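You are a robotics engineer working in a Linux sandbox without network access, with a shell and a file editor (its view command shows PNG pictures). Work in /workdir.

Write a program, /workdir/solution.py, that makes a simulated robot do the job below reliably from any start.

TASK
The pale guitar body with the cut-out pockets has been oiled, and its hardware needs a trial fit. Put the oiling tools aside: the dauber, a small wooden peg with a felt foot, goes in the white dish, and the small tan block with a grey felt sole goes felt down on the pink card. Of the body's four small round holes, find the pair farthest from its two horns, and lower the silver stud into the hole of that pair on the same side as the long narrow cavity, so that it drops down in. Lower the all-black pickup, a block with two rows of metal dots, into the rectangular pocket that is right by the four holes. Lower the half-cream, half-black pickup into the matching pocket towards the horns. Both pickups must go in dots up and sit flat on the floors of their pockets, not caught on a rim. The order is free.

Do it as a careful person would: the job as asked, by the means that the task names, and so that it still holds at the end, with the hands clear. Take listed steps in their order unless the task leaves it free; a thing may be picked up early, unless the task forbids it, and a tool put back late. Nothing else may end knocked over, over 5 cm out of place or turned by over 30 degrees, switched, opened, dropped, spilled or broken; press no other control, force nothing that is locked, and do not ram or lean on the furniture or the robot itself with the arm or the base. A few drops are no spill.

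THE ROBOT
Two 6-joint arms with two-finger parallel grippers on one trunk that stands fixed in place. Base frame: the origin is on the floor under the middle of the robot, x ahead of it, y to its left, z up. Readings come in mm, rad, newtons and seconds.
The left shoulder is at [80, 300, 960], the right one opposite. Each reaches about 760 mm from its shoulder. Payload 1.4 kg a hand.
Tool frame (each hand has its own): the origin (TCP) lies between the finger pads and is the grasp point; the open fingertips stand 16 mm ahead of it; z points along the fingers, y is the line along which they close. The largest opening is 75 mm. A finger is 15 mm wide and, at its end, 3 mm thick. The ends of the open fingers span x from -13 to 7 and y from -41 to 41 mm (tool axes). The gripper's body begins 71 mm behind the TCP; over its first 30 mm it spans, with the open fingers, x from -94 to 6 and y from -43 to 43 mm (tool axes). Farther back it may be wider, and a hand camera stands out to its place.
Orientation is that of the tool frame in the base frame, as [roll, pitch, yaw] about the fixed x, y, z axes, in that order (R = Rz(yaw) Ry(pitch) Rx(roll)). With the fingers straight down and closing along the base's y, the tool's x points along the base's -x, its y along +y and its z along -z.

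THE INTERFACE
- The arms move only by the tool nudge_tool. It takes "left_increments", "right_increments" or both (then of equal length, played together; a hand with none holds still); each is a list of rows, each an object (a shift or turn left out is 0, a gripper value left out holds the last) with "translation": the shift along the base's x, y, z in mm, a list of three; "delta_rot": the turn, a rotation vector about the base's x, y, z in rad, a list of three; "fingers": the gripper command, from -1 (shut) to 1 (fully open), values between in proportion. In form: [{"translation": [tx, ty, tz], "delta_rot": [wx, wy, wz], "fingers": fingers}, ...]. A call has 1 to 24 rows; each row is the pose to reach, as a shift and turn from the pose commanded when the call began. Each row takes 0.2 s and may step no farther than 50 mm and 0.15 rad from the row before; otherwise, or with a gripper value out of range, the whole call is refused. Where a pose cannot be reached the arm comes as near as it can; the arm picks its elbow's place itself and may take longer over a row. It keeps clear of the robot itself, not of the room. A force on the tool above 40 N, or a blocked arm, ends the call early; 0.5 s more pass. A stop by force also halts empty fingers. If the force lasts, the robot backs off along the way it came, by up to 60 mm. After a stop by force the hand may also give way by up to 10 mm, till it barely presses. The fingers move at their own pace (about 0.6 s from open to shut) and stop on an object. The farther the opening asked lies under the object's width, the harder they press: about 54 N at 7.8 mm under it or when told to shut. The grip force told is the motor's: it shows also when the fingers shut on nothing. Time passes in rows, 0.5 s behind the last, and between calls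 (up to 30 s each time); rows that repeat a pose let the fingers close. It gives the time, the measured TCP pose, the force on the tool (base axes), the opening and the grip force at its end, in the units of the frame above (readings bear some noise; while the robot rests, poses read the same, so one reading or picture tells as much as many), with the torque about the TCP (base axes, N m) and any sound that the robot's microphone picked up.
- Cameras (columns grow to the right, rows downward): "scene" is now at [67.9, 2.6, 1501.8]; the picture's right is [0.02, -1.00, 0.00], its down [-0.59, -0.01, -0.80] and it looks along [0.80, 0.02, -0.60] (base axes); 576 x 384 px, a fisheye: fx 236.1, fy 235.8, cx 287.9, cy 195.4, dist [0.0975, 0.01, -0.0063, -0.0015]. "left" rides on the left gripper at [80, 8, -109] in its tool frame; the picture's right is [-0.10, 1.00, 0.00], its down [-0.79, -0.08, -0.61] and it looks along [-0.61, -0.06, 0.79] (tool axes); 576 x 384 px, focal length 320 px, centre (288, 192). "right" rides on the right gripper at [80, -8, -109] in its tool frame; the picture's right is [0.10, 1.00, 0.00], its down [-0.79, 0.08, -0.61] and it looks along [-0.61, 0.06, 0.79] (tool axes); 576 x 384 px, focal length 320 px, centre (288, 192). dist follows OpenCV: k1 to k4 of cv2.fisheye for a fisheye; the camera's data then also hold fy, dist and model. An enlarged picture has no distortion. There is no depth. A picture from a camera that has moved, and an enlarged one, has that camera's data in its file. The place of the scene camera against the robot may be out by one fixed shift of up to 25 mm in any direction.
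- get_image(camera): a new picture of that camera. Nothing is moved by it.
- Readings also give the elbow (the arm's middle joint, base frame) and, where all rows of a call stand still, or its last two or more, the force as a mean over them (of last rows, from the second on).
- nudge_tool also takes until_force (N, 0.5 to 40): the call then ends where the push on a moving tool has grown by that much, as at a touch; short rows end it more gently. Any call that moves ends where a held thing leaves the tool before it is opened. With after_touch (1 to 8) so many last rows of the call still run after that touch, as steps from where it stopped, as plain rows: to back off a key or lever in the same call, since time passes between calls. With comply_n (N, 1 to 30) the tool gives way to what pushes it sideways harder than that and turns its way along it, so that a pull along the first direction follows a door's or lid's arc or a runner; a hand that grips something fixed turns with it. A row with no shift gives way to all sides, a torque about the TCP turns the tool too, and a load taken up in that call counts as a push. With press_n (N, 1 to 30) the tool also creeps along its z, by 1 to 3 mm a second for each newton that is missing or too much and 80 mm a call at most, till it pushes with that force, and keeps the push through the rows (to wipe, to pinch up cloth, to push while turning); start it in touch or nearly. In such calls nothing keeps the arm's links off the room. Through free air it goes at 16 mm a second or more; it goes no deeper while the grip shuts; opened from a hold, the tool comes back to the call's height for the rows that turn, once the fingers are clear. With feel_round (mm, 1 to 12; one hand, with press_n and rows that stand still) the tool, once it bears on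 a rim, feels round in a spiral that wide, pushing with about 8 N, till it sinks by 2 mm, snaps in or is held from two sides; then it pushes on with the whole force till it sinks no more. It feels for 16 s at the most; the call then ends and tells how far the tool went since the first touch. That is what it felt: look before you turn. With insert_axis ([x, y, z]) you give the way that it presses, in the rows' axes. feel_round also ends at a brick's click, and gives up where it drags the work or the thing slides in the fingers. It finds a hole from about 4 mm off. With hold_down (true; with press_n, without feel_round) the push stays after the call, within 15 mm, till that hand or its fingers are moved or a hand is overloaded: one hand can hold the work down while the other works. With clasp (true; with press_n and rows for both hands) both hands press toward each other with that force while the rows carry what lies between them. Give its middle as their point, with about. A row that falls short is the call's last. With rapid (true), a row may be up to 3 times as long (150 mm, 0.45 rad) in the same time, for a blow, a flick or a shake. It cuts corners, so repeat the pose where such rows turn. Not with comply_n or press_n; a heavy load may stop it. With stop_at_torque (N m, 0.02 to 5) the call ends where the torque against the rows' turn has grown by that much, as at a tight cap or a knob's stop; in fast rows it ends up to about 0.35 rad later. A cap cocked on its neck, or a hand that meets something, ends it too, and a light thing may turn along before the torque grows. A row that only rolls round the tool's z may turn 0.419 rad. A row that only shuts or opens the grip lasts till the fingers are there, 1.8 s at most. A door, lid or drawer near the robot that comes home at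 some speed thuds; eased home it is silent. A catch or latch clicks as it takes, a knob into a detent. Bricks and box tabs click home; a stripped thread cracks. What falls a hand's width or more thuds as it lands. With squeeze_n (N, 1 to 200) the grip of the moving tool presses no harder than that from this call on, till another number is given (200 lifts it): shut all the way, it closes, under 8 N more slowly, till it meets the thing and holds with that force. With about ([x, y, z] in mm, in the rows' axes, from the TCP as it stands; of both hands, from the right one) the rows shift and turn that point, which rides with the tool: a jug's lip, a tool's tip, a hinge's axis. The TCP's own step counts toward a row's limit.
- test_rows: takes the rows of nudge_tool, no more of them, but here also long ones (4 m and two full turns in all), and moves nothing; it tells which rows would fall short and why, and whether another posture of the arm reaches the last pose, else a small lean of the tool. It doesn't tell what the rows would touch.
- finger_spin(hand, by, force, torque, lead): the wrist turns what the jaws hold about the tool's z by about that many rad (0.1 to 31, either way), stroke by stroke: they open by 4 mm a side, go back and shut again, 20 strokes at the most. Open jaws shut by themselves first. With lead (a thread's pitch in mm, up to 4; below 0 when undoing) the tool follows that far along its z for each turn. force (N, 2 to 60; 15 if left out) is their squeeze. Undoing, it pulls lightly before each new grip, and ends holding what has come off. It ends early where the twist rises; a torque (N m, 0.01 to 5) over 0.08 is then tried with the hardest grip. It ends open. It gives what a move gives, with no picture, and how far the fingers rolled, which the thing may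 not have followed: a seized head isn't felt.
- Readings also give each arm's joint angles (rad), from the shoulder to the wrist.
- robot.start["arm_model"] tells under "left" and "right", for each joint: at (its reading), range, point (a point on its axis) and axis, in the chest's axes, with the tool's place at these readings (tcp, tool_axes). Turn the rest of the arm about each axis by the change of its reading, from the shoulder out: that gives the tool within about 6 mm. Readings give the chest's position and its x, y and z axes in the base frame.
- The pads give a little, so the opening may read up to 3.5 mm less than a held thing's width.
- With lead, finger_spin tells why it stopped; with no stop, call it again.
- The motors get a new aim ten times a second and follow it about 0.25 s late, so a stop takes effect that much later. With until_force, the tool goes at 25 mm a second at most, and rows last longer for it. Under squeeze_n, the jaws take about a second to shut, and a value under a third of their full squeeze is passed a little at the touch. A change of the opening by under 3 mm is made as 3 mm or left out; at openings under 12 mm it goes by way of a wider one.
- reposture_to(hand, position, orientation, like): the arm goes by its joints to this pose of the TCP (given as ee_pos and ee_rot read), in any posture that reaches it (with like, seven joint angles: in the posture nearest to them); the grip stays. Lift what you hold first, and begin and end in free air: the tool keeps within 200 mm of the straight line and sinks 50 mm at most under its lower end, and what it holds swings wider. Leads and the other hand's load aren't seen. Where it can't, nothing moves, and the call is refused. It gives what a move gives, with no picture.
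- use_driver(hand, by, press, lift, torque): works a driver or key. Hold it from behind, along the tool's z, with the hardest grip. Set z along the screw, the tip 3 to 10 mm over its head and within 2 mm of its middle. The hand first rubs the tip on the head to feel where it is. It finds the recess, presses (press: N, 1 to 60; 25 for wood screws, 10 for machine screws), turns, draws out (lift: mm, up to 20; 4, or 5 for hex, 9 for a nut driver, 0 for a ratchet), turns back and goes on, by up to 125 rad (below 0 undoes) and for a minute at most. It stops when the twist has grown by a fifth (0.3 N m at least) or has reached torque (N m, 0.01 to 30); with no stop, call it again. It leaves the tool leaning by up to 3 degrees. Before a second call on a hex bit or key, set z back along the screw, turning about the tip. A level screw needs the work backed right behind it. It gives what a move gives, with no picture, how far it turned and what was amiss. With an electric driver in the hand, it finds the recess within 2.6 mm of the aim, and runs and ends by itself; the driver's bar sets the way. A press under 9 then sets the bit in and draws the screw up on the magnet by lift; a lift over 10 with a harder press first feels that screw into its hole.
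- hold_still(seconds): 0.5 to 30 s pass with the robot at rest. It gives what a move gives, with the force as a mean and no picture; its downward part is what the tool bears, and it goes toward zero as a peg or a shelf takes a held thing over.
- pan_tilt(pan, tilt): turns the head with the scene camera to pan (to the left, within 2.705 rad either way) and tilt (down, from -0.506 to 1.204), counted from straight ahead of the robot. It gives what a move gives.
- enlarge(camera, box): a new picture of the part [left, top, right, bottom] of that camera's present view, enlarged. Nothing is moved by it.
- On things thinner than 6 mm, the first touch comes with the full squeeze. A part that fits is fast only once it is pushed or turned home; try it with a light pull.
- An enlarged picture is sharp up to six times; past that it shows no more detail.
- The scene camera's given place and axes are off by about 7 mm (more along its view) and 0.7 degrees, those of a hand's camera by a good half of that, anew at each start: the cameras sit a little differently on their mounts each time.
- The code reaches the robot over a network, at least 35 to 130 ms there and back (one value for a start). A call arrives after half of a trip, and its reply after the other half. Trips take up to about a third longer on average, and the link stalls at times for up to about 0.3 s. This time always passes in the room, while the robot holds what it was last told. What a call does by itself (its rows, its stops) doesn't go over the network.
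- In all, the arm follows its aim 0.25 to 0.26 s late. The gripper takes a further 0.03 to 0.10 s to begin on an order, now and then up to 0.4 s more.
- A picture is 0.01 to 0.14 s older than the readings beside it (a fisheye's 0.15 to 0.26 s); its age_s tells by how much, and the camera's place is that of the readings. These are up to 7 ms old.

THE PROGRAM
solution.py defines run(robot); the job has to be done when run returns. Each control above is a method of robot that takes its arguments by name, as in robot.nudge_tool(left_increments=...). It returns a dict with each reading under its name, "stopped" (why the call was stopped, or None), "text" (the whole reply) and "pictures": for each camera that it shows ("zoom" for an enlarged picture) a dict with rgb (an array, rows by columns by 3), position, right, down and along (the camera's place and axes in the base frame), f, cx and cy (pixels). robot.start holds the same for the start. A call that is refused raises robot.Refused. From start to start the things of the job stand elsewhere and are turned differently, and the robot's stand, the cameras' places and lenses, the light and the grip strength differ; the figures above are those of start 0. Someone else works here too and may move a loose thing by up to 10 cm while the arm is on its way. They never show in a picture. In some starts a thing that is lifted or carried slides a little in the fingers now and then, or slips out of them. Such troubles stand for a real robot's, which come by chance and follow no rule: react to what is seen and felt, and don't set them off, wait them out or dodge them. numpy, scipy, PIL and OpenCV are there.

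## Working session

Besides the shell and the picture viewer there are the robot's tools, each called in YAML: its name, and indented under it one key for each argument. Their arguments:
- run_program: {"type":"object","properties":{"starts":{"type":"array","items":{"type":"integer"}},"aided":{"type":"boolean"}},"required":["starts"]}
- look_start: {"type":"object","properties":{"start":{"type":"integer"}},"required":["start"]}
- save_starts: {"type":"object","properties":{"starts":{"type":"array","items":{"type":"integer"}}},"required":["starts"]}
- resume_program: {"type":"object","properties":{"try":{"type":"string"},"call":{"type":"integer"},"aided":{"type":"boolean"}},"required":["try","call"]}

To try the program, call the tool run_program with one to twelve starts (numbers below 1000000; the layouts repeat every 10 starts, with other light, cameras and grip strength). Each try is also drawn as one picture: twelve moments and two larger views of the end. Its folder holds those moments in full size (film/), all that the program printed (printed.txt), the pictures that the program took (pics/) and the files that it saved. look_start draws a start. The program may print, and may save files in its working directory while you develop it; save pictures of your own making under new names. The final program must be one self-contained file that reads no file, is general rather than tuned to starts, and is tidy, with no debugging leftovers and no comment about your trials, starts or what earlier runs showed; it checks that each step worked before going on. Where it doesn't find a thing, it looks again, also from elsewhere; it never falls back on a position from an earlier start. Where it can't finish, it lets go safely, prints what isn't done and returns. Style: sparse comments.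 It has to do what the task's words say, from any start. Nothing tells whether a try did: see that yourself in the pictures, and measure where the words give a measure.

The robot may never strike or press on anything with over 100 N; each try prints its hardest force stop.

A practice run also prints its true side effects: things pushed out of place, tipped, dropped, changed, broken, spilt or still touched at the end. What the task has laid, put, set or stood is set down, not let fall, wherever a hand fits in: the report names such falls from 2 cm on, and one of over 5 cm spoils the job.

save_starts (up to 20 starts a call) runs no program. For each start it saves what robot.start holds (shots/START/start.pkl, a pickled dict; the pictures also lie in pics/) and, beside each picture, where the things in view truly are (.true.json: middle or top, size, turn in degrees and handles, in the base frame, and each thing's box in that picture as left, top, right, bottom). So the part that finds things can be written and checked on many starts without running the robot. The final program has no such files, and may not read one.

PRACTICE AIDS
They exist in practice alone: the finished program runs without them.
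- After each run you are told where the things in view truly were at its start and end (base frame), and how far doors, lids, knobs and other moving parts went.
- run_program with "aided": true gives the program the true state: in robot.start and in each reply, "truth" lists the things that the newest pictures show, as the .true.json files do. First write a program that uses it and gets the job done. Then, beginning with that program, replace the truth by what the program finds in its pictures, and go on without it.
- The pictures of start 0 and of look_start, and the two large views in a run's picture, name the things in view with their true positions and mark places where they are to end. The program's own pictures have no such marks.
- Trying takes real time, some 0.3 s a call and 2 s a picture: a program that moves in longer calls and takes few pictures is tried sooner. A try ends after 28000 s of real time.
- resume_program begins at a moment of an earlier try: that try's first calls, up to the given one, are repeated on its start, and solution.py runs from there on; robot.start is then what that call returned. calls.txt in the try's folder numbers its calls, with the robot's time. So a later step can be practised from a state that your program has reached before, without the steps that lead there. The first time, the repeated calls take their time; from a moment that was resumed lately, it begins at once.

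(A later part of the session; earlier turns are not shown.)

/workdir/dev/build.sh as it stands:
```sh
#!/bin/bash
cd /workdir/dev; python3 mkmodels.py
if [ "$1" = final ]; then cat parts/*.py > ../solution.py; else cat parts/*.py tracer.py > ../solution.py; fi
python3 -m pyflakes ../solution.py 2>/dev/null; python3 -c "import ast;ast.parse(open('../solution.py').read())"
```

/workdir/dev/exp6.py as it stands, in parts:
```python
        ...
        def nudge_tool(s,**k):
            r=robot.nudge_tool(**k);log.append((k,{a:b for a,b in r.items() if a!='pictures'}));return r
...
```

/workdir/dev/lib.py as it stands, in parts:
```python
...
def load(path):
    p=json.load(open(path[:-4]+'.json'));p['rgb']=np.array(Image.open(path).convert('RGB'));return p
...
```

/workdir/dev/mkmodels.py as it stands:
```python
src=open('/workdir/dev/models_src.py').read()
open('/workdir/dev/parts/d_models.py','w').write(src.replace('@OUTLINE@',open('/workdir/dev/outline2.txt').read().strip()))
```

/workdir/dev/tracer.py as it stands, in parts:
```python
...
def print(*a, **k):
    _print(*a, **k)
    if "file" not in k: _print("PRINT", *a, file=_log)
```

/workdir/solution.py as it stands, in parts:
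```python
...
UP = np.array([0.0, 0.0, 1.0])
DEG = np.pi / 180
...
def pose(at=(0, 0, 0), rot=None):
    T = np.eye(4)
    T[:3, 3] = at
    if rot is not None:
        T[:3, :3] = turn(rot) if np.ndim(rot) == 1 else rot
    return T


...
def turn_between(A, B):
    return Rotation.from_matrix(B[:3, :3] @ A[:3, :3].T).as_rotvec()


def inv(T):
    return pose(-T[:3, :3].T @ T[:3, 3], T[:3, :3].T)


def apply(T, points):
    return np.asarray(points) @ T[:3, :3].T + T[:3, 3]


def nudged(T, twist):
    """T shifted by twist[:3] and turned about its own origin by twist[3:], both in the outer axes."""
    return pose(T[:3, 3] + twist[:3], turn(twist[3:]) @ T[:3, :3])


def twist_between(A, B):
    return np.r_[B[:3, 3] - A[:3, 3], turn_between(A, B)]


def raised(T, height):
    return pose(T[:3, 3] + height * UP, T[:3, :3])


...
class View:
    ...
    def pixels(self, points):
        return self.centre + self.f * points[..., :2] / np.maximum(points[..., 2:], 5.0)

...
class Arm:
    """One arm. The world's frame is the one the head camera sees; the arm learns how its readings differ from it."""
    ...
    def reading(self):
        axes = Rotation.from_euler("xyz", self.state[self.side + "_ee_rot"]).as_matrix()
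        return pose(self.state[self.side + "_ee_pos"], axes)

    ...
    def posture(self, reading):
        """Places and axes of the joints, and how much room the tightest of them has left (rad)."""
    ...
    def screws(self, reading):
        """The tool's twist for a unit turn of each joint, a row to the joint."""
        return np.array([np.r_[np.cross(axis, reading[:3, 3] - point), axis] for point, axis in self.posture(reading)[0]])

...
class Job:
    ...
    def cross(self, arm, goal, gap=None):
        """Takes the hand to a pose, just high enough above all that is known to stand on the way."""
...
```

View /workdir/runs/025_start21/obs.png

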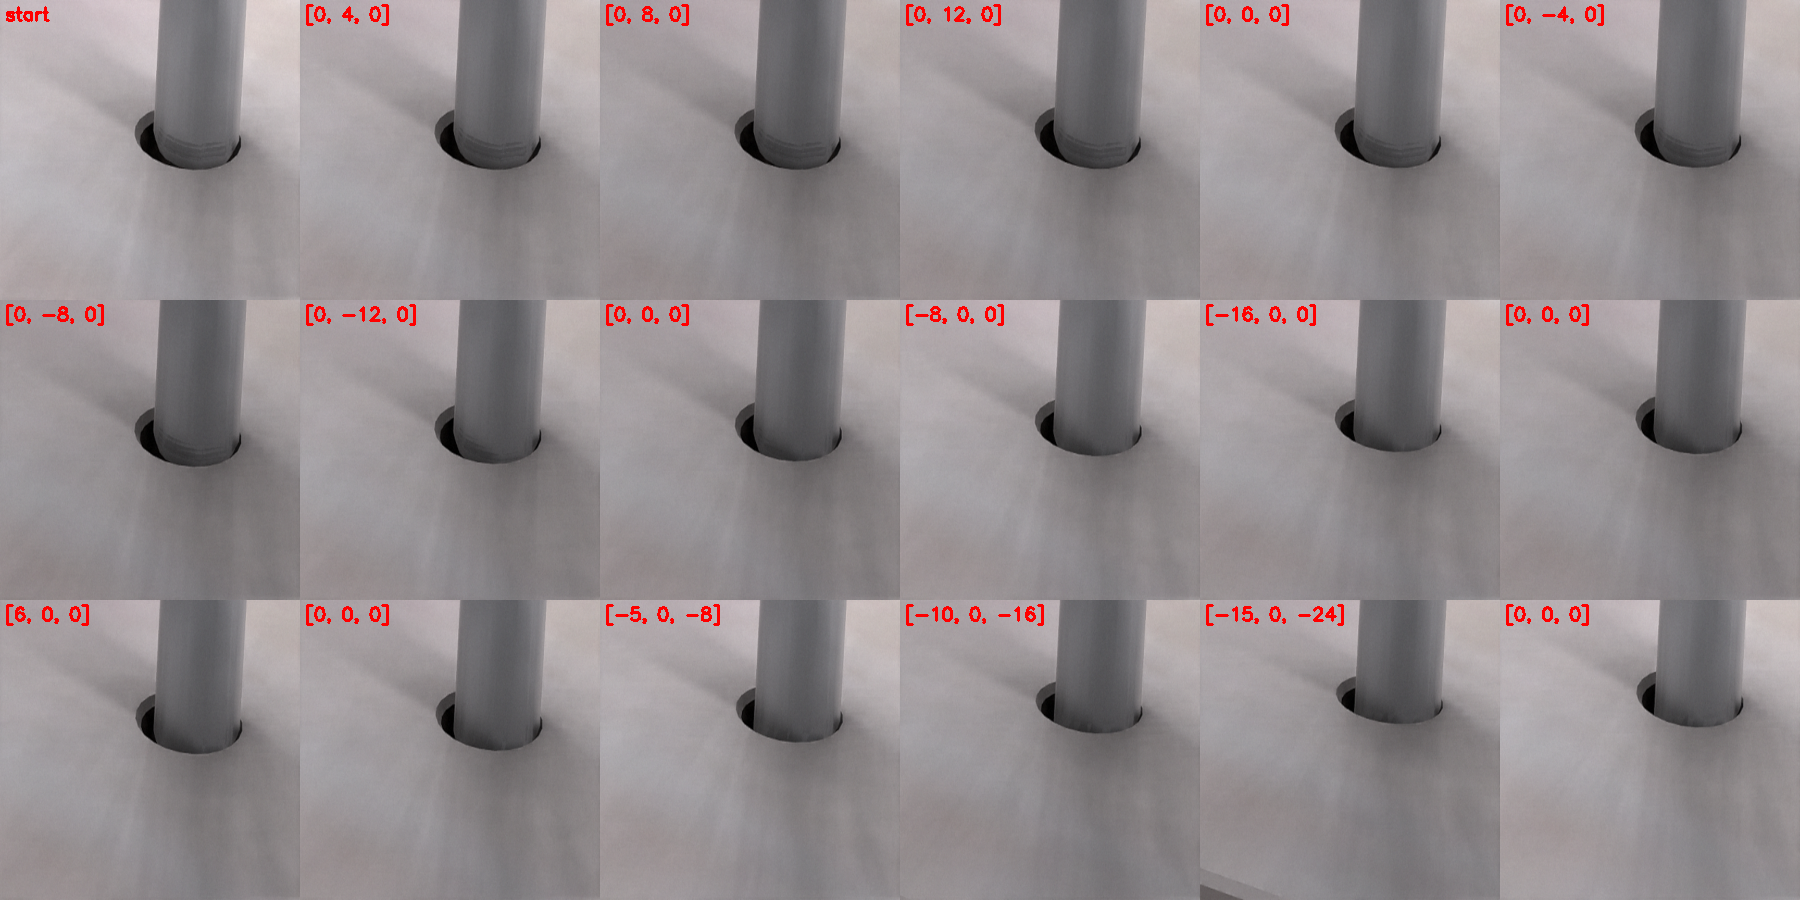

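```bash
cd /workdir/dev; tail -3 ../runs/025_start21/calls.txt; cat > exp10.py <<'EOF'
def run(robot):
    st={'pictures':{k:robot.get_image(camera=k)['pictures'][k] for k in ('left','right')}}
    robot.start.update(st)
    Rr=Arm(robot,'right') if 'right_ee_pos' in robot.start else None
    if Rr is None:
        robot.start.update({k:v for k,v in robot.hold_still(seconds=0.5).items() if k!='pictures'});Rr=Arm(robot,'right')
    ims=[]
    def shot(tag):
        arm,half=Rr,70
        u=arm.lens.pixels(apply(inv(arm.told_mount),apply(inv(Rr.reading),Rr.reading[:3,3]+[4,3,-22])))
        p=robot.enlarge(camera=arm.side,box=[int(v) for v in np.r_[u-half,u+half]])['pictures']['zoom']
        im=cv2.resize(p['rgb'][::-1,::-1,::-1],(400,400)).copy()
        cv2.putText(im,tag,(5,20),0,.6,(0,0,255),2);ims.append(im)
    shot('start')
    for g in (16,20,30):
        Rr.state=robot.nudge_tool(right_increments=[{'fingers':g/37.5-1}]*3)
        print(g,Rr.gap,Rr.state['text'][:0]);shot(str(g))
    cv2.imwrite('obs.png',np.hstack(ims))
EOF
./build.sh final; cat exp10.py >> ../solution.py
```

```text
86 84.5 s enlarge
87 86.1 s nudge_tool
88 86.1 s enlarge
```

resume_program:
  try: "025_start21"
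  call: 87

```text
start 21: the program ran to its end; ended at 90 s after 9 calls; force stops 0; side effects: none; picture: runs/026_start21/film.png
truly, at the start (base frame, mm): lower tailpiece hole top [522.0, 28.0, 916.0], turned -15.0 degrees; felt oil dauber middle [564.0, -163.0, 943.0], turned -90.0 degrees; felt waxing block middle [530.0, 140.0, 958.0], turned -90.0 degrees; build card middle [460.0, 447.0, 901.0], turned 138.0 degrees; black pickup middle [567.0, 328.0, 910.0], turned -121.0 degrees; bridge pickup pocket top [563.0, -55.0, 924.0], turned -90.0 degrees; cream striped pickup middle [460.0, -270.0, 910.0], turned -90.0 degrees; neck pickup pocket top [564.0, -153.0, 924.0], turned -90.0 degrees; tool drawer middle [600.0, 370.0, 740.0], slid to 0.0 (shut 0.0, open 360.0); hardware drawer middle [600.0, -410.0, 740.0], slid to 0.0 (shut 0.0, open 360.0); guitar body middle [569.0, -56.0, 921.0], turned -90.0 degrees; drilled stud holder middle [705.0, -400.0, 911.0], turned -108.0 degrees; clamp drawer middle [600.0, -20.0, 740.0], slid to 0.0 (shut 0.0, open 360.0)
truly, at the end (base frame, mm): bridge stud middle [523.0, 28.0, 956.0], turned -63.0 degrees; lower tailpiece hole top [522.0, 28.0, 916.0], turned -15.0 degrees; felt waxing block middle [530.0, 140.0, 958.0], turned -90.0 degrees; build card middle [460.0, 447.0, 901.0], turned 138.0 degrees; black pickup middle [567.0, 328.0, 910.0], turned -121.0 degrees; bridge pickup pocket top [563.0, -55.0, 924.0], turned -90.0 degrees; cream striped pickup middle [460.0, -270.0, 910.0], turned -90.0 degrees; guitar body middle [569.0, -56.0, 921.0], turned -90.0 degrees; clamp drawer middle [600.0, -20.0, 740.0], slid to 0.0 (shut 0.0, open 360.0); wax tin lid middle [792.0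, -92.0, 920.0], turned -62.0 degrees; black pickup bobbin middle [880.0, 130.0, 906.0], turned -55.0 degrees; rough heel block middle [887.0, -72.0, 917.0], turned 70.0 degrees; rough maple caul middle [867.0, -180.0, 911.0], turned 115.0 degrees; winder switch middle [924.0, -12.0, 930.0], turned to -14.0 degrees (shut -14.0, open 14.0); sanding block middle [808.0, -267.0, 915.0], turned -10.0 degrees; counter zero key middle [930.0, 21.0, 928.0], slid to -0.0 (shut 0.0, open 2.0)
truly, parts that move: tool drawer slides from 0 (shut) to 360 (open) mm: 0 at the start, 0 to 0 on the way, 0 at the end; hardware drawer slides from 0 (shut) to 360 (open) mm: 0 at the start, 0 to 0 on the way, 0 at the end; clamp drawer slides from 0 (shut) to 360 (open) mm: 0 at the start, 0 to 0 on the way, 0 at the end; winder switch turns from -14 (shut) to 14 (open) degrees: -14 at the start, -14 to -14 on the way, -14 at the end; counter zero key slides from 0 (shut) to 2 (open) mm: -0 at the start, -0 to -0 on the way, -0 at the end
16 15.5 
20 19.5 
30 29.6
```

resume_program:
  try: "023_start21"
  call: 51

```text
start 21: the program ran to its end; ended at 62 s after 9 calls; force stops 0; side effects: none; picture: runs/027_start21/film.png
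truly, at the start (base frame, mm): lower tailpiece hole top [522.0, 28.0, 916.0], turned -15.0 degrees; felt oil dauber middle [564.0, -163.0, 943.0], turned -90.0 degrees; felt waxing block middle [530.0, 140.0, 958.0], turned -90.0 degrees; build card middle [460.0, 447.0, 901.0], turned 138.0 degrees; black pickup middle [567.0, 328.0, 910.0], turned -121.0 degrees; bridge pickup pocket top [563.0, -55.0, 924.0], turned -90.0 degrees; cream striped pickup middle [460.0, -270.0, 910.0], turned -90.0 degrees; neck pickup pocket top [564.0, -153.0, 924.0], turned -90.0 degrees; tool drawer middle [600.0, 370.0, 740.0], slid to 0.0 (shut 0.0, open 360.0); hardware drawer middle [600.0, -410.0, 740.0], slid to 0.0 (shut 0.0, open 360.0); guitar body middle [569.0, -56.0, 921.0], turned -90.0 degrees; drilled stud holder middle [705.0, -400.0, 911.0], turned -108.0 degrees; clamp drawer middle [600.0, -20.0, 740.0], slid to 0.0 (shut 0.0, open 360.0)
truly, at the end (base frame, mm): bridge stud middle [523.0, 28.0, 959.0], turned -62.0 degrees; lower tailpiece hole top [522.0, 28.0, 916.0], turned -15.0 degrees; felt waxing block middle [530.0, 140.0, 958.0], turned -90.0 degrees; build card middle [460.0, 447.0, 901.0], turned 138.0 degrees; black pickup middle [567.0, 328.0, 910.0], turned -121.0 degrees; bridge pickup pocket top [563.0, -55.0, 924.0], turned -90.0 degrees; cream striped pickup middle [460.0, -270.0, 910.0], turned -90.0 degrees; guitar body middle [569.0, -56.0, 921.0], turned -90.0 degrees; clamp drawer middle [600.0, -20.0, 740.0], slid to 0.0 (shut 0.0, open 360.0); wax tin lid middle [792.0, -92.0, 920.0], turned -62.0 degrees; black pickup bobbin middle [880.0, 130.0, 906.0], turned -55.0 degrees; rough heel block middle [887.0, -72.0, 917.0],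 turned 70.0 degrees; rough maple caul middle [867.0, -180.0, 911.0], turned 115.0 degrees; winder switch middle [924.0, -12.0, 930.0], turned to -14.0 degrees (shut -14.0, open 14.0); sanding block middle [808.0, -267.0, 915.0], turned -10.0 degrees; counter zero key middle [930.0, 21.0, 928.0], slid to -0.0 (shut 0.0, open 2.0)
truly, parts that move: tool drawer slides from 0 (shut) to 360 (open) mm: 0 at the start, 0 to 0 on the way, 0 at the end; hardware drawer slides from 0 (shut) to 360 (open) mm: 0 at the start, 0 to 0 on the way, 0 at the end; clamp drawer slides from 0 (shut) to 360 (open) mm: 0 at the start, 0 to 0 on the way, 0 at the end; winder switch turns from -14 (shut) to 14 (open) degrees: -14 at the start, -14 to -14 on the way, -14 at the end; counter zero key slides from 0 (shut) to 2 (open) mm: -0 at the start, -0 to -0 on the way, -0 at the end
16 15.5 
20 19.5 
30 29.6
```

View /workdir/runs/026_start21/obs.png

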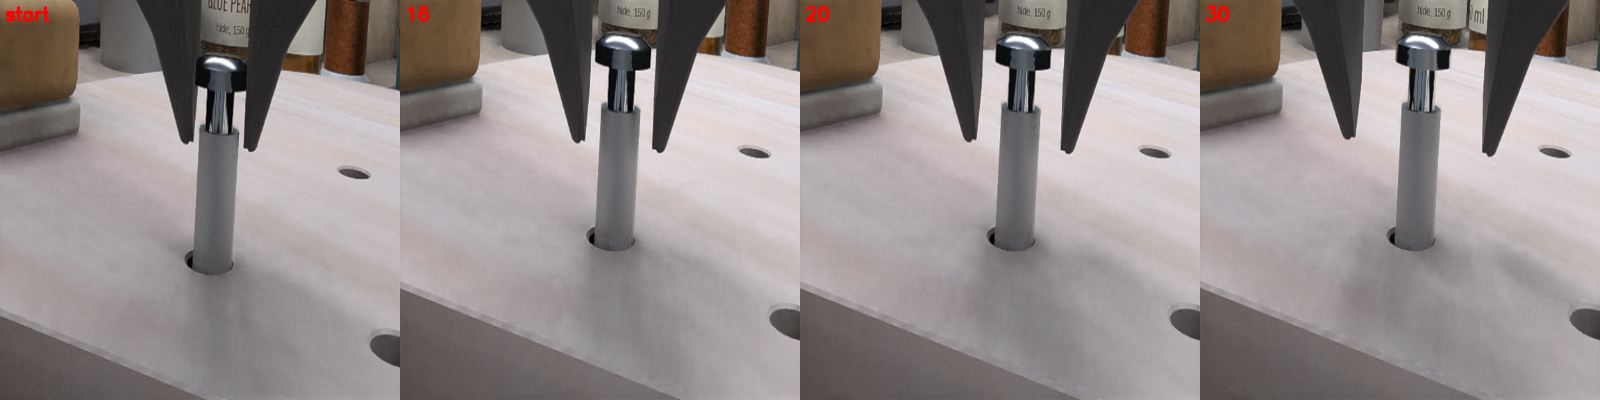

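View /workdir/runs/027_start21/obs.png

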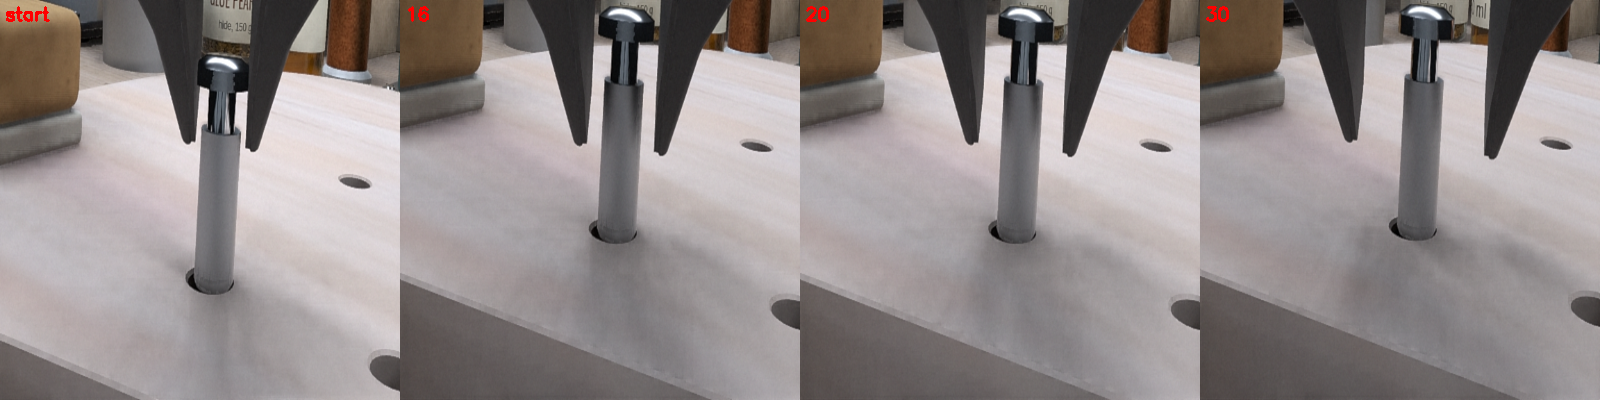

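```bash
cd /workdir/dev; cat > exp11.py <<'EOF'
import pickle
def run(robot):
    st={'pictures':{k:robot.get_image(camera=k)['pictures'][k] for k in ('left','right')}}
    robot.start.update(st)
    Rr=Arm(robot,'right')
    tip=Rr.reading[:3,3]+[4,3,-36]
    own=apply(inv(Rr.reading),tip)
    ims=[];log=[]
    def shot(tag):
        arm,half=Rr,70
        u=arm.lens.pixels(apply(inv(arm.told_mount),apply(inv(Rr.reading),Rr.reading[:3,3]+[4,3,-22])))
        p=robot.enlarge(camera=arm.side,box=[int(v) for v in np.r_[u-half,u+half]])['pictures']['zoom']
        im=cv2.resize(p['rgb'][::-1,::-1,::-1],(300,300)).copy()
        cv2.putText(im,tag,(5,20),0,.6,(0,0,255),2);ims.append(im)
    out=np.array([np.cos(35*DEG),np.sin(35*DEG),0]);side=np.cross(UP,out);B=np.array([out,side,UP])
    T0=Rr.reading;q0=np.array(Rr.state['right_joint angles']);cmd=np.zeros(6)
    S=Rr.screws(T0);KP=np.array([80,80,80,10,10,10.])
    print('tilt',np.arccos(-T0[2,2])/DEG)
    def go(F,pic=True):
        f=np.array(F,float)@B
        w=np.r_[f/1000,np.cross(tip+12*UP-T0[:3,3],f)/1000]
        dq=S@w/KP
        new=dq@S
        A,Bp=nudged(T0,cmd),nudged(T0,new);cmd[:]=new
        d=twist_between(A,Bp);n=int(max(3,np.linalg.norm(d[:3])/10,np.linalg.norm(d[3:])/.04))
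        Rr.state=robot.nudge_tool(right_increments=[{'translation':(d[:3]*min(k,n)/n).tolist(),'delta_rot':(d[3:]*min(k,n)/n).tolist()} for k in range(1,n+3)])
        s=Rr.state;q=(np.array(s['right_joint angles'])-q0)
        tau=Rr.screws(Rr.reading)@np.r_[np.array(s['right_contact_force'])/1000,s['right_moment']]
        lag=np.linalg.lstsq(S.T,twist_between(Rr.reading,Bp),rcond=1e-6)[0]
        with np.printoptions(precision=2,suppress=True,linewidth=220):
            print(F,'tip',B@(apply(Rr.reading,own)-tip),'rot',B@turn_between(T0,Rr.reading)/DEG,'F',B@s['right_contact_force'],'tau',tau,'lag',(lag*1000).round().astype(int),s['stopped'] or '')
        if pic: shot(str(F))
    shot('start')
    for v in (0,3,6,9,12,15,18,21,24,12,0): go([0,0,-v])
    cv2.imwrite('obs.png',np.vstack([np.hstack(ims[i:i+6]) for i in (0,6)]))
EOF
./build.sh final; cat exp11.py >> ../solution.py
```

```text
(no output)
```

resume_program:
  try: "023_start21"
  call: 51

```text
start 21: the program ran to its end; ended at 79 s after 25 calls; force stops 0; side effects: stud is still touched; picture: runs/028_start21/film.png
truly, at the start (base frame, mm): lower tailpiece hole top [522.0, 28.0, 916.0], turned -15.0 degrees; felt oil dauber middle [564.0, -163.0, 943.0], turned -90.0 degrees; felt waxing block middle [530.0, 140.0, 958.0], turned -90.0 degrees; build card middle [460.0, 447.0, 901.0], turned 138.0 degrees; black pickup middle [567.0, 328.0, 910.0], turned -121.0 degrees; bridge pickup pocket top [563.0, -55.0, 924.0], turned -90.0 degrees; cream striped pickup middle [460.0, -270.0, 910.0], turned -90.0 degrees; neck pickup pocket top [564.0, -153.0, 924.0], turned -90.0 degrees; tool drawer middle [600.0, 370.0, 740.0], slid to 0.0 (shut 0.0, open 360.0);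 hardware drawer middle [600.0, -410.0, 740.0], slid to 0.0 (shut 0.0, open 360.0); guitar body middle [569.0, -56.0, 921.0], turned -90.0 degrees; drilled stud holder middle [705.0, -400.0, 911.0], turned -108.0 degrees; clamp drawer middle [600.0, -20.0, 740.0], slid to 0.0 (shut 0.0, open 360.0)
truly, at the end (base frame, mm): bridge stud middle [594.0, 82.0, 1086.0], turned -64.0 degrees; lower tailpiece hole top [539.0, 43.0, 916.0], turned -20.0 degrees; felt oil dauber middle [567.0, -150.0, 943.0], turned -94.0 degrees; felt waxing block middle [556.0, 154.0, 958.0], turned -94.0 degrees; build card middle [460.0, 447.0, 901.0], turned 138.0 degrees; black pickup middle [567.0, 328.0, 910.0], turned -121.0 degrees; bridge pickup pocket top [574.0, -43.0, 924.0], turned -94.0 degrees; cream striped pickup middle [460.0, -270.0, 910.0], turned -90.0 degrees; neck pickup pocket top [568.0, -140.0, 924.0], turned -94.0 degrees; guitar body middle [580.0, -44.0, 921.0], turned -94.0 degrees; lid middle [885.0, 225.0, 1023.0], turned -125.0 degrees; fretboard oil bottle middle [885.0, 225.0, 964.0], turned -125.0 degrees; clamp drawer middle [600.0, -20.0, 740.0], slid to 0.0 (shut 0.0, open 360.0); scrap tin middle [825.0, 360.0, 930.0], turned -90.0 degrees; winder turntable middle [995.0, 80.0, 974.0], turned to 0.0 degrees (shut 0.0, open 360.0); copper wire spool middle [965.0, 215.0, 932.0], turned -90.0 degrees
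truly, parts that move: tool drawer slides from 0 (shut) to 360 (open) mm: 0 at the start, 0 to 0 on the way, 0 at the end; hardware drawer slides from 0 (shut) to 360 (open) mm: 0 at the start, 0 to 0 on the way, 0 at the end; clamp drawer slides from 0 (shut) to 360 (open) mm: 0 at the start, 0 to 0 on the way, 0 at the end; winder switch turns from -14 (shut) to 14 (open) degrees: -14 at the start, -14 to -14 on the way, -14 at the end; counter zero key slides from 0 (shut) to 2 (open) mm: -0 at the start, -0 to -0 on the way, -0 at the end; winder turntable turns from 0 (shut) to 360 (open) degrees: 0 at the start, 0 to 0 on the way, 0 at the end
tilt 47.592769781649245
[0, 0, 0] tip [-0.05 -0.36 -0.29] rot [-0.07 -0.07 -0.08] F [ 3.28 -1.07  4.3 ] tau [-0.62 -2.1  -2.18 -1.11  0.15 -0.05] lag [ 0  1 -4  4 -2  0] 
[0, 0, -3] tip [-0.42 -0.09 -1.82] rot [-0.06  0.22 -0.04] F [-2.05  0.21  4.3 ] tau [ 0.23 -2.35 -1.27 -0.18 -0.09 -0.03] lag [ 0 18 14 45 -4  1] 
[0, 0, -6] tip [-0.83  0.39 -5.96] rot [0.04 0.75 0.01] F [-2.24  0.11  7.7 ] tau [ 0.14 -4.23 -2.6  -0.65 -0.03 -0.02] lag [ 0 31 30 88 -4  1] 
[0, 0, -9] tip [ -1.22   1.16 -11.13] rot [0.07 1.62 0.02] F [-3.6  -0.78  9.7 ] tau [-0.36 -5.31 -3.05 -0.6   0.13 -0.03] lag [ -2  38  57 122  -6   0] 
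[0, 0, -12] tip [ -1.62   1.39 -14.79] rot [0.13 2.66 0.13] F [-8.53 -0.5  13.5 ] tau [-0.08 -7.46 -3.54 -0.11  0.1  -0.08] lag [ -1  41  95 143  -5   0] 
[0, 0, -15] tip [ -1.9    1.93 -17.84] rot [0.19 3.65 0.17] F [-5.37  0.34 19.9 ] tau [  0.31 -10.91  -6.61  -1.57   0.03  -0.03] lag [ -1  45 136 164  -6   0] 
[0, 0, -18] tip [ -4.67   2.81 -28.22] rot [0.14 5.95 0.21] F [-7.78 -0.65 23.3 ] tau [ -0.19 -12.86  -7.38  -1.46   0.15  -0.04] lag [ -3  36 180 170  -9  -1] 
[0, 0, -21] tip [ -1.21  -1.3  -14.59] rot [-0.15  4.65 -0.08] F [-2.83 -0.21  4.9 ] tau [-0.13 -2.88 -1.48 -0.21  0.09  0.03] lag [  3  65 224 202 -14   7] stopped in row 4 (right hand): the arm was blocked; the commanded pose is now the measured one
[0, 0, -24] tip [ -1.97   0.77 -15.2 ] rot [-0.01  4.95  0.08] F [-0.43 -0.43  7.2 ] tau [-0.24 -4.09 -2.81 -0.99  0.1  -0.01] lag [  0  83 243 241 -15   5] 
[0, 0, -12] tip [ -0.6   -1.36 -11.07] rot [-0.3   4.12 -0.16] F [-8.72 -0.24 -6.4 ] tau [-0.08  3.31  4.08  2.6   0.05  0.03] lag [  1   9 176  70 -11   5] 
[0, 0, 0] tip [ 92.38   1.32 132.54] rot [  0.59 -24.56  -0.2 ] F [ 1.93 -0.38 -0.6 ] tau [-0.27  0.76  0.26 -0.01  0.04  0.  ] lag [  2  20 221 188  -7   5]
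```

View /workdir/runs/028_start21/obs.png

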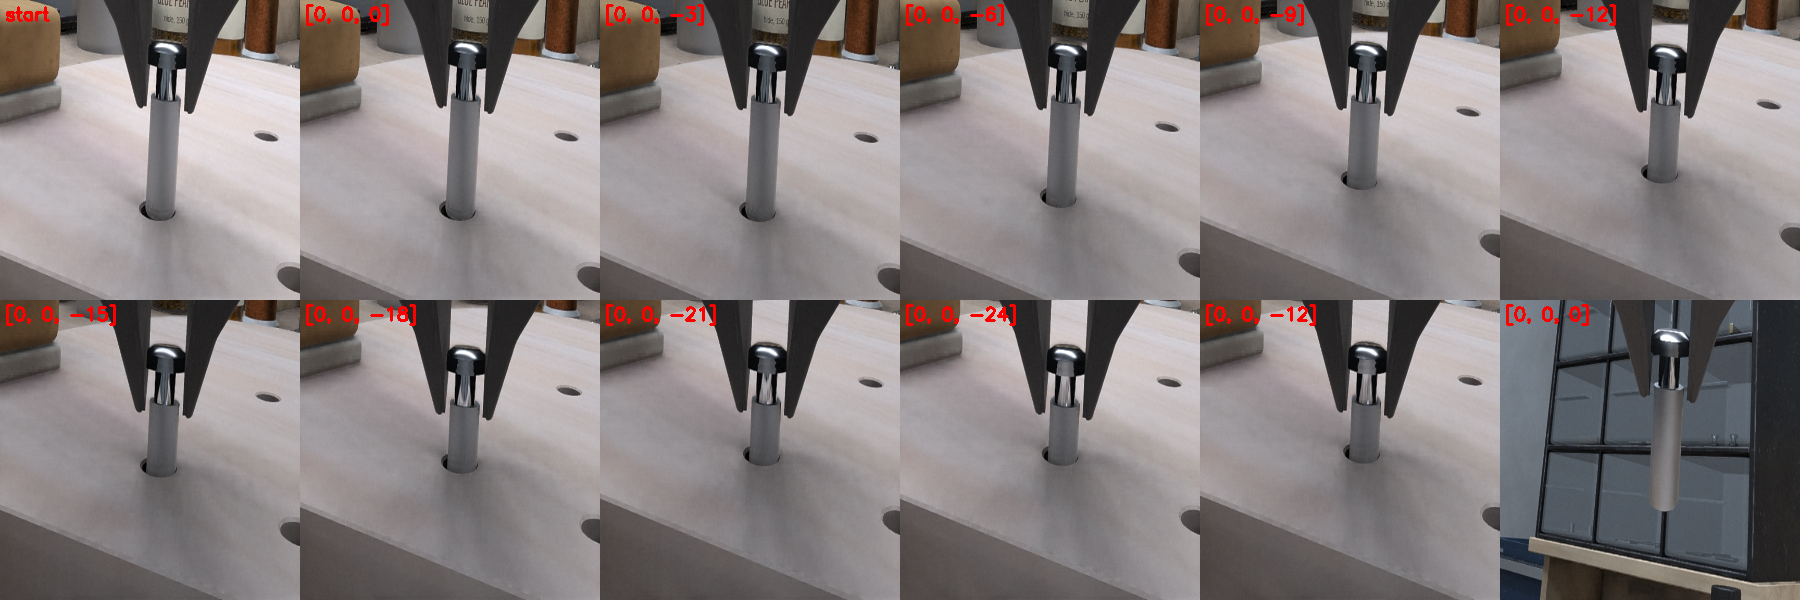

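```bash
cd /workdir; ls shots | head -30; python3 - <<'EOF'
import json,glob
seen={}
for f in sorted(glob.glob('shots/*/pics/*.true.json')+glob.glob('shots/*/*.true.json')):
    d=json.load(open(f))
    for t in (d if isinstance(d,list) else d.get('things',[])):
        n=t.get('name') or t.get('thing')
        if any(k in str(n) for k in ('stud','hole')):
            seen.setdefault((f.split('/')[1],n),t)
for k,v in list(seen.items())[:24]: print(k,v)
EOF
```

```text
0
1
10
11
12
13
14
15
16
17
18
19
2
3
4
5
6
7
8
9
('0', 'lower tailpiece hole') {'name': 'lower tailpiece hole', 'top': [572.0, 28.0, 916.0], 'size': [10.0, 10.0], 'yaw': -15.0}
('0', 'drilled stud holder') {'name': 'drilled stud holder', 'centre': [755.0, -400.0, 911.0], 'size': [104.0, 34.0, 22.0], 'yaw': -108.0, 'tilt': 0, 'foot_top_z': [900.0, 922.0]}
('1', 'bridge stud') {'name': 'bridge stud', 'centre': [550.0, -250.0, 918.0], 'size': [13.0, 13.0, 36.0], 'yaw': -90.0, 'tilt': 0, 'foot_top_z': [900.0, 937.0]}
('1', 'lower tailpiece hole') {'name': 'lower tailpiece hole', 'top': [522.0, 28.0, 916.0], 'size': [10.0, 10.0], 'yaw': -15.0}
('1', 'drilled stud holder') {'name': 'drilled stud holder', 'centre': [705.0, -400.0, 911.0], 'size': [104.0, 34.0, 22.0], 'yaw': -108.0, 'tilt': 0, 'foot_top_z': [900.0, 922.0]}
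('10', 'bridge stud') {'name': 'bridge stud', 'centre': [600.0, -250.0, 918.0], 'size': [13.0, 13.0, 36.0], 'yaw': -90.0, 'tilt': 0, 'foot_top_z': [900.0, 937.0]}
('10', 'lower tailpiece hole') {'name': 'lower tailpiece hole', 'top': [572.0, 28.0, 916.0], 'size': [10.0, 10.0], 'yaw': -15.0}
('10', 'drilled stud holder') {'name': 'drilled stud holder', 'centre': [755.0, -400.0, 911.0], 'size': [104.0, 34.0, 22.0], 'yaw': -108.0, 'tilt': 0, 'foot_top_z': [900.0, 922.0]}
('11', 'lower tailpiece hole') {'name': 'lower tailpiece hole', 'top': [522.0, 28.0, 916.0], 'size': [10.0, 10.0], 'yaw': -15.0}
('11', 'drilled stud holder') {'name': 'drilled stud holder', 'centre': [705.0, -400.0, 911.0], 'size': [104.0, 34.0, 22.0], 'yaw': -108.0, 'tilt': 0, 'foot_top_z': [900.0, 922.0]}
('12', 'bridge stud') {'name': 'bridge stud', 'centre': [550.0, -250.0, 918.0], 'size': [13.0, 13.0, 36.0], 'yaw': -90.0, 'tilt': 0, 'foot_top_z': [900.0, 937.0]}
('12', 'lower tailpiece hole') {'name': 'lower tailpiece hole', 'top': [522.0, 28.0, 916.0], 'size': [10.0, 10.0], 'yaw': -15.0}
('12', 'drilled stud holder') {'name': 'drilled stud holder', 'centre': [705.0, -400.0, 911.0], 'size': [104.0, 34.0, 22.0], 'yaw': -108.0, 'tilt': 0, 'foot_top_z': [900.0, 922.0]}
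('13', 'lower tailpiece hole') {'name': 'lower tailpiece hole', 'top': [572.0, 78.0, 916.0], 'size': [10.0, 10.0], 'yaw': -15.0}
('13', 'drilled stud holder') {'name': 'drilled stud holder', 'centre': [755.0, -350.0, 911.0], 'size': [104.0, 34.0, 22.0], 'yaw': -108.0, 'tilt': 0, 'foot_top_z': [900.0, 922.0]}
('14', 'lower tailpiece hole') {'name': 'lower tailpiece hole', 'top': [572.0, 78.0, 916.0], 'size': [10.0, 10.0], 'yaw': -15.0}
('14', 'drilled stud holder') {'name': 'drilled stud holder', 'centre': [755.0, -350.0, 911.0], 'size': [104.0, 34.0, 22.0], 'yaw': -108.0, 'tilt': 0, 'foot_top_z': [900.0, 922.0]}
('15', 'bridge stud') {'name': 'bridge stud', 'centre': [550.0, -250.0, 918.0], 'size': [13.0, 13.0, 36.0], 'yaw': -90.0, 'tilt': 0, 'foot_top_z': [900.0, 937.0]}
('15', 'lower tailpiece hole') {'name': 'lower tailpiece hole', 'top': [522.0, 28.0, 916.0], 'size': [10.0, 10.0], 'yaw': -15.0}
('15', 'drilled stud holder') {'name': 'drilled stud holder', 'centre': [705.0, -400.0, 911.0], 'size': [104.0, 34.0, 22.0], 'yaw': -108.0, 'tilt': 0, 'foot_top_z': [900.0, 922.0]}
('16', 'bridge stud') {'name': 'bridge stud', 'centre': [600.0, -300.0, 918.0], 'size': [13.0, 13.0, 36.0], 'yaw': -90.0, 'tilt': 0, 'foot_top_z': [900.0, 937.0]}
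('16', 'lower tailpiece hole') {'name': 'lower tailpiece hole', 'top': [572.0, -22.0, 916.0], 'size': [10.0, 10.0], 'yaw': -15.0}
('16', 'drilled stud holder') {'name': 'drilled stud holder', 'centre': [755.0, -450.0, 911.0], 'size': [104.0, 34.0, 22.0], 'yaw': -108.0, 'tilt': 0, 'foot_top_z': [900.0, 922.0]}
('17', 'bridge stud') {'name': 'bridge stud', 'centre': [550.0, -250.0, 918.0], 'size': [13.0, 13.0, 36.0], 'yaw': -90.0, 'tilt': 0, 'foot_top_z': [900.0, 937.0]}
```

```bash
cd /workdir/dev; cat > expc.py <<'EOF'
def truth_of(robot,cam='right'):
    r=robot.get_image(camera=cam);t=r.get('truth')
    if isinstance(t,dict): t=sum((v if isinstance(v,list) else [v] for v in t.values()),[])
    d={x['name']:x for x in t}
    s=d.get('bridge stud');g=d.get('lower tailpiece hole')
    return (s and (s['centre'],s['yaw'],s['tilt'],s['foot_top_z']),g and g['top'])
def boot(robot):
    st={'pictures':{k:robot.get_image(camera=k)['pictures'][k] for k in ('left','right')}}
    robot.start.update(st)
    if 'right_ee_pos' not in robot.start:
        robot.start.update({k:v for k,v in robot.hold_still(seconds=0.5).items() if k!='pictures'})
ims=[]
def shot(robot,arm,tag,half=70,dz=-22):
    u=arm.lens.pixels(apply(inv(arm.told_mount),apply(inv(arm.reading),arm.reading[:3,3]+[4,3,dz])))
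    p=robot.enlarge(camera=arm.side,box=[int(v) for v in np.r_[u-half,u+half]])['pictures']['zoom']
    im=cv2.resize(p['rgb'][::-1,::-1,::-1],(300,300)).copy()
    cv2.putText(im,tag,(5,20),0,.6,(0,0,255),2);ims.append(im)
def save():
    L=ims+[np.zeros_like(ims[0])]*(-len(ims)%6)
    cv2.imwrite('obs.png',np.vstack([np.hstack(L[i:i+6]) for i in range(0,len(L),6)]))
np.set_printoptions(precision=1,suppress=True,linewidth=220)
EOF
cat > exp12.py <<'EOF'
def run(robot):
    boot(robot);Rr=Arm(robot,'right')
    T0=Rr.reading;tip=T0[:3,3]+[4,3,-36];own=apply(inv(T0),tip)
    cmd=[T0]
    def to(Bp,n=4):
        d=twist_between(cmd[0],Bp);cmd[0]=Bp
        Rr.state=robot.nudge_tool(right_increments=[{'translation':(d[:3]*min(k,n)/n).tolist(),'delta_rot':(d[3:]*min(k,n)/n).tolist()} for k in range(1,n+2)])
    print(truth_of(robot))
    for a in (-8,-16,-24,-32,-40,-24,-8,8,16,24,32,16,0):
        to(pose(tip,a*DEG*UP)@pose(-tip)@T0)
        print(a,apply(Rr.reading,own)-tip,turn_between(T0,Rr.reading)/DEG,Rr.state['right_contact_force'],Rr.state['right_moment'],truth_of(robot),Rr.state['stopped'] or '')
        if Rr.state['stopped']: break
        shot(robot,Rr,str(a))
    save()
EOF
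./build.sh final; cat expc.py exp12.py >> ../solution.py
```

```text
(no output)
```

resume_program:
  try: "023_start21"
  call: 51
  aided: true

```text
start 21: the program ran to its end; ended at 80 s after 42 calls; force stops 0; side effects: stud is still touched; picture: runs/029_start21/film.png
truly, at the start (base frame, mm): lower tailpiece hole top [522.0, 28.0, 916.0], turned -15.0 degrees; felt oil dauber middle [564.0, -163.0, 943.0], turned -90.0 degrees; felt waxing block middle [530.0, 140.0, 958.0], turned -90.0 degrees; build card middle [460.0, 447.0, 901.0], turned 138.0 degrees; black pickup middle [567.0, 328.0, 910.0], turned -121.0 degrees; bridge pickup pocket top [563.0, -55.0, 924.0], turned -90.0 degrees; cream striped pickup middle [460.0, -270.0, 910.0], turned -90.0 degrees; neck pickup pocket top [564.0, -153.0, 924.0], turned -90.0 degrees; tool drawer middle [600.0, 370.0, 740.0], slid to 0.0 (shut 0.0, open 360.0); hardware drawer middle [600.0, -410.0, 740.0], slid to 0.0 (shut 0.0, open 360.0); guitar body middle [569.0, -56.0, 921.0], turned -90.0 degrees; drilled stud holder middle [705.0, -400.0, 911.0], turned -108.0 degrees; clamp drawer middle [600.0, -20.0, 740.0], slid to 0.0 (shut 0.0, open 360.0)
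truly, at the end (base frame, mm): bridge stud middle [523.0, 28.0, 956.0], turned -62.0 degrees; lower tailpiece hole top [522.0, 28.0, 916.0], turned -15.0 degrees; felt waxing block middle [530.0, 140.0, 958.0], turned -90.0 degrees; build card middle [460.0, 447.0, 901.0], turned 138.0 degrees; black pickup middle [567.0, 328.0, 910.0], turned -121.0 degrees; bridge pickup pocket top [563.0, -55.0, 924.0], turned -90.0 degrees; cream striped pickup middle [460.0, -270.0, 910.0], turned -90.0 degrees; guitar body middle [569.0, -56.0, 921.0], turned -90.0 degrees; clamp drawer middle [600.0, -20.0, 740.0], slid to 0.0 (shut 0.0, open 360.0); wax tin lid middle [792.0, -92.0, 920.0], turned -62.0 degrees; black pickup bobbin middle [880.0, 130.0, 906.0], turned -55.0 degrees; rough heel block middle [887.0, -72.0, 917.0], turned 70.0 degrees; rough maple caul middle [867.0, -180.0, 911.0], turned 115.0 degrees; winder switch middle [924.0, -12.0, 930.0], turned to -14.0 degrees (shut -14.0, open 14.0); counter zero key middle [930.0, 21.0, 928.0], slid to -0.0 (shut 0.0, open 2.0); sanding block middle [808.0, -267.0, 915.0], turned -10.0 degrees
truly, parts that move: tool drawer slides from 0 (shut) to 360 (open) mm: 0 at the start, 0 to 0 on the way, 0 at the end; hardware drawer slides from 0 (shut) to 360 (open) mm: 0 at the start, 0 to 0 on the way, 0 at the end; clamp drawer slides from 0 (shut) to 360 (open) mm: 0 at the start, 0 to 0 on the way, 0 at the end; winder switch turns from -14 (shut) to 14 (open) degrees: -14 at the start, -14 to -14 on the way, -14 at the end; counter zero key slides from 0 (shut) to 2 (open) mm: -0 at the start, -0 to -0 on the way, -0 at the end; turn counter needle turns from -136 (shut) to 136 (open) degrees: -135 at the start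, -135 to -135 on the way, -135 at the end
(([523.0, 28.0, 959.0], -62.0, 2, [941.0, 978.0]), [522.0, 28.0, 916.0])
-8 [-0.7 -0.6 -0.1] [ 0.3 -0.2 -8. ] [-3.4, -4.5, -0.1] [0.06, -0.01, 0.07] (([523.0, 28.0, 959.0], -70.0, 2, [941.0, 978.0]), [522.0, 28.0, 916.0]) 
-16 [-1.2 -0.2  0.1] [  0.4  -0.1 -15.6] [-6.0, -5.7, -2.8] [0.07, -0.02, 0.14] (([523.0, 28.0, 959.0], -78.0, 2, [941.0, 978.0]), [522.0, 28.0, 916.0]) 
-24 [-1.6 -0.4  0.2] [  0.4   0.2 -23.6] [-4.5, -5.4, -0.6] [0.05, 0.03, 0.12] (([523.0, 28.0, 959.0], -86.0, 2, [941.0, 978.0]), [522.0, 28.0, 916.0]) 
-32 [-1.9  0.1  0.2] [  0.4   0.4 -31.9] [-5.3, -5.0, -0.4] [0.07, 0.03, 0.1] (([523.0, 28.0, 959.0], -94.0, 3, [941.0, 978.0]), [522.0, 28.0, 916.0]) 
-40 [-2.3  0.6 -0. ] [  0.5   0.6 -39.8] [-1.4, -1.1, 1.6] [0.02, 0.11, 0.05] (([523.0, 28.0, 959.0], -102.0, 3, [941.0, 978.0]), [522.0, 28.0, 916.0]) 
-24 [ 0.1 -1.2  0. ] [ -0.3  -0.5 -25.1] [3.0, 4.9, 5.0] [0.0, 0.06, -0.07] (([523.0, 29.0, 959.0], -88.0, 4, [940.0, 978.0]), [522.0, 28.0, 916.0]) 
-8 [ 1.1 -1.  -1. ] [-0.2 -0.7 -9.2] [2.8, 2.5, 4.3] [-0.05, 0.01, -0.08] (([523.0, 28.0, 958.0], -72.0, 3, [939.0, 977.0]), [522.0, 28.0, 916.0]) 
8 [ 2.3 -1.  -2.5] [-0.6 -0.9  6.8] [0.0, -0.5, 1.6] [-0.06, 0.03, -0.05] (([523.0, 28.0, 958.0], -56.0, 3, [939.0, 976.0]), [522.0, 28.0, 916.0]) 
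16 [ 2.6 -1.2 -3.1] [-0.7 -1.1 14.8] [-3.6, -2.3, -1.3] [-0.02, -0.08, -0.12] (([523.0, 28.0, 958.0], -48.0, 2, [939.0, 976.0]), [522.0, 28.0, 916.0]) 
24 [ 2.9 -0.3 -3.8] [-0.8 -1.3 23.3] [-0.3, 0.1, -0.2] [-0.01, 0.01, -0.03] (([522.0, 28.0, 958.0], -40.0, 2, [939.0, 976.0]), [522.0, 28.0, 916.0]) 
32 [ 4.  -1.6 -4.7] [-1.1 -1.5 30.8] [-1.1, 0.4, -0.4] [-0.06, 0.01, -0.13] (([522.0, 28.0, 958.0], -32.0, 2, [939.0, 976.0]), [522.0, 28.0, 916.0]) 
16 [ 2.1  0.3 -3.6] [-0.1 -0.6 16.1] [3.9, 1.6, 3.3] [-0.01, -0.01, 0.08] (([523.0, 28.0, 957.0], -47.0, 2, [939.0, 976.0]), [522.0, 28.0, 916.0]) 
0 [ 0.9 -0.1 -3.2] [-0.1 -0.3  0.3] [2.2, 0.9, 3.4] [0.03, -0.01, 0.09] (([523.0, 28.0, 956.0], -62.0, 3, [938.0, 975.0]), [522.0, 28.0, 916.0])
```

```bash
cd /workdir/dev; cat > exp13.py <<'EOF'
def run(robot):
    boot(robot);Rr=Arm(robot,'right')
    T0=Rr.reading;tip=T0[:3,3]+[4,3,-36];own=apply(inv(T0),tip)
    out=np.array([np.cos(35*DEG),np.sin(35*DEG),0]);side=np.cross(UP,out);B=np.array([out,side,UP])
    cmd=[T0];KP=np.array([80,80,80,10,10,10.])
    def to(Bp):
        d=twist_between(cmd[0],Bp);cmd[0]=Bp;n=int(max(3,np.linalg.norm(d[:3])/10,np.linalg.norm(d[3:])/.04))
        Rr.state=robot.nudge_tool(right_increments=[{'translation':(d[:3]*min(k,n)/n).tolist(),'delta_rot':(d[3:]*min(k,n)/n).tolist()} for k in range(1,n+3)])
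    def loaded(T,f,at):
        S=Rr.screws(T);dq=S@np.r_[f,np.cross(at-T[:3,3],f)]/1000/KP
        for (p,a),q in list(zip(Rr.posture(T)[0],dq))[::-1]: T=pose(p,q*a)@pose(-p)@T
        return T
    depth=1
    for F in (3,6,6,9,9,12,12,15,15,18,6,0,-1):
        if F<0:
            Rr.state=robot.nudge_tool(right_increments=[{'fingers':20/37.5-1}]*3)
        else: to(loaded(raised(T0,1-depth),np.array([0,0,-F]),tip))
        t=truth_of(robot);depth=942-(t[0][0][2]-18.3)
        print(F,'depth',round(depth,1),B@(apply(Rr.reading,own)-tip),B@turn_between(T0,Rr.reading)/DEG,B@Rr.state['right_contact_force'],t,Rr.state['stopped'] or '')
        shot(robot,Rr,str(F))
        if Rr.state['stopped']: break
    save()
EOF
./build.sh final; cat expc.py exp13.py >> ../solution.py
```

```text
(no output)
```

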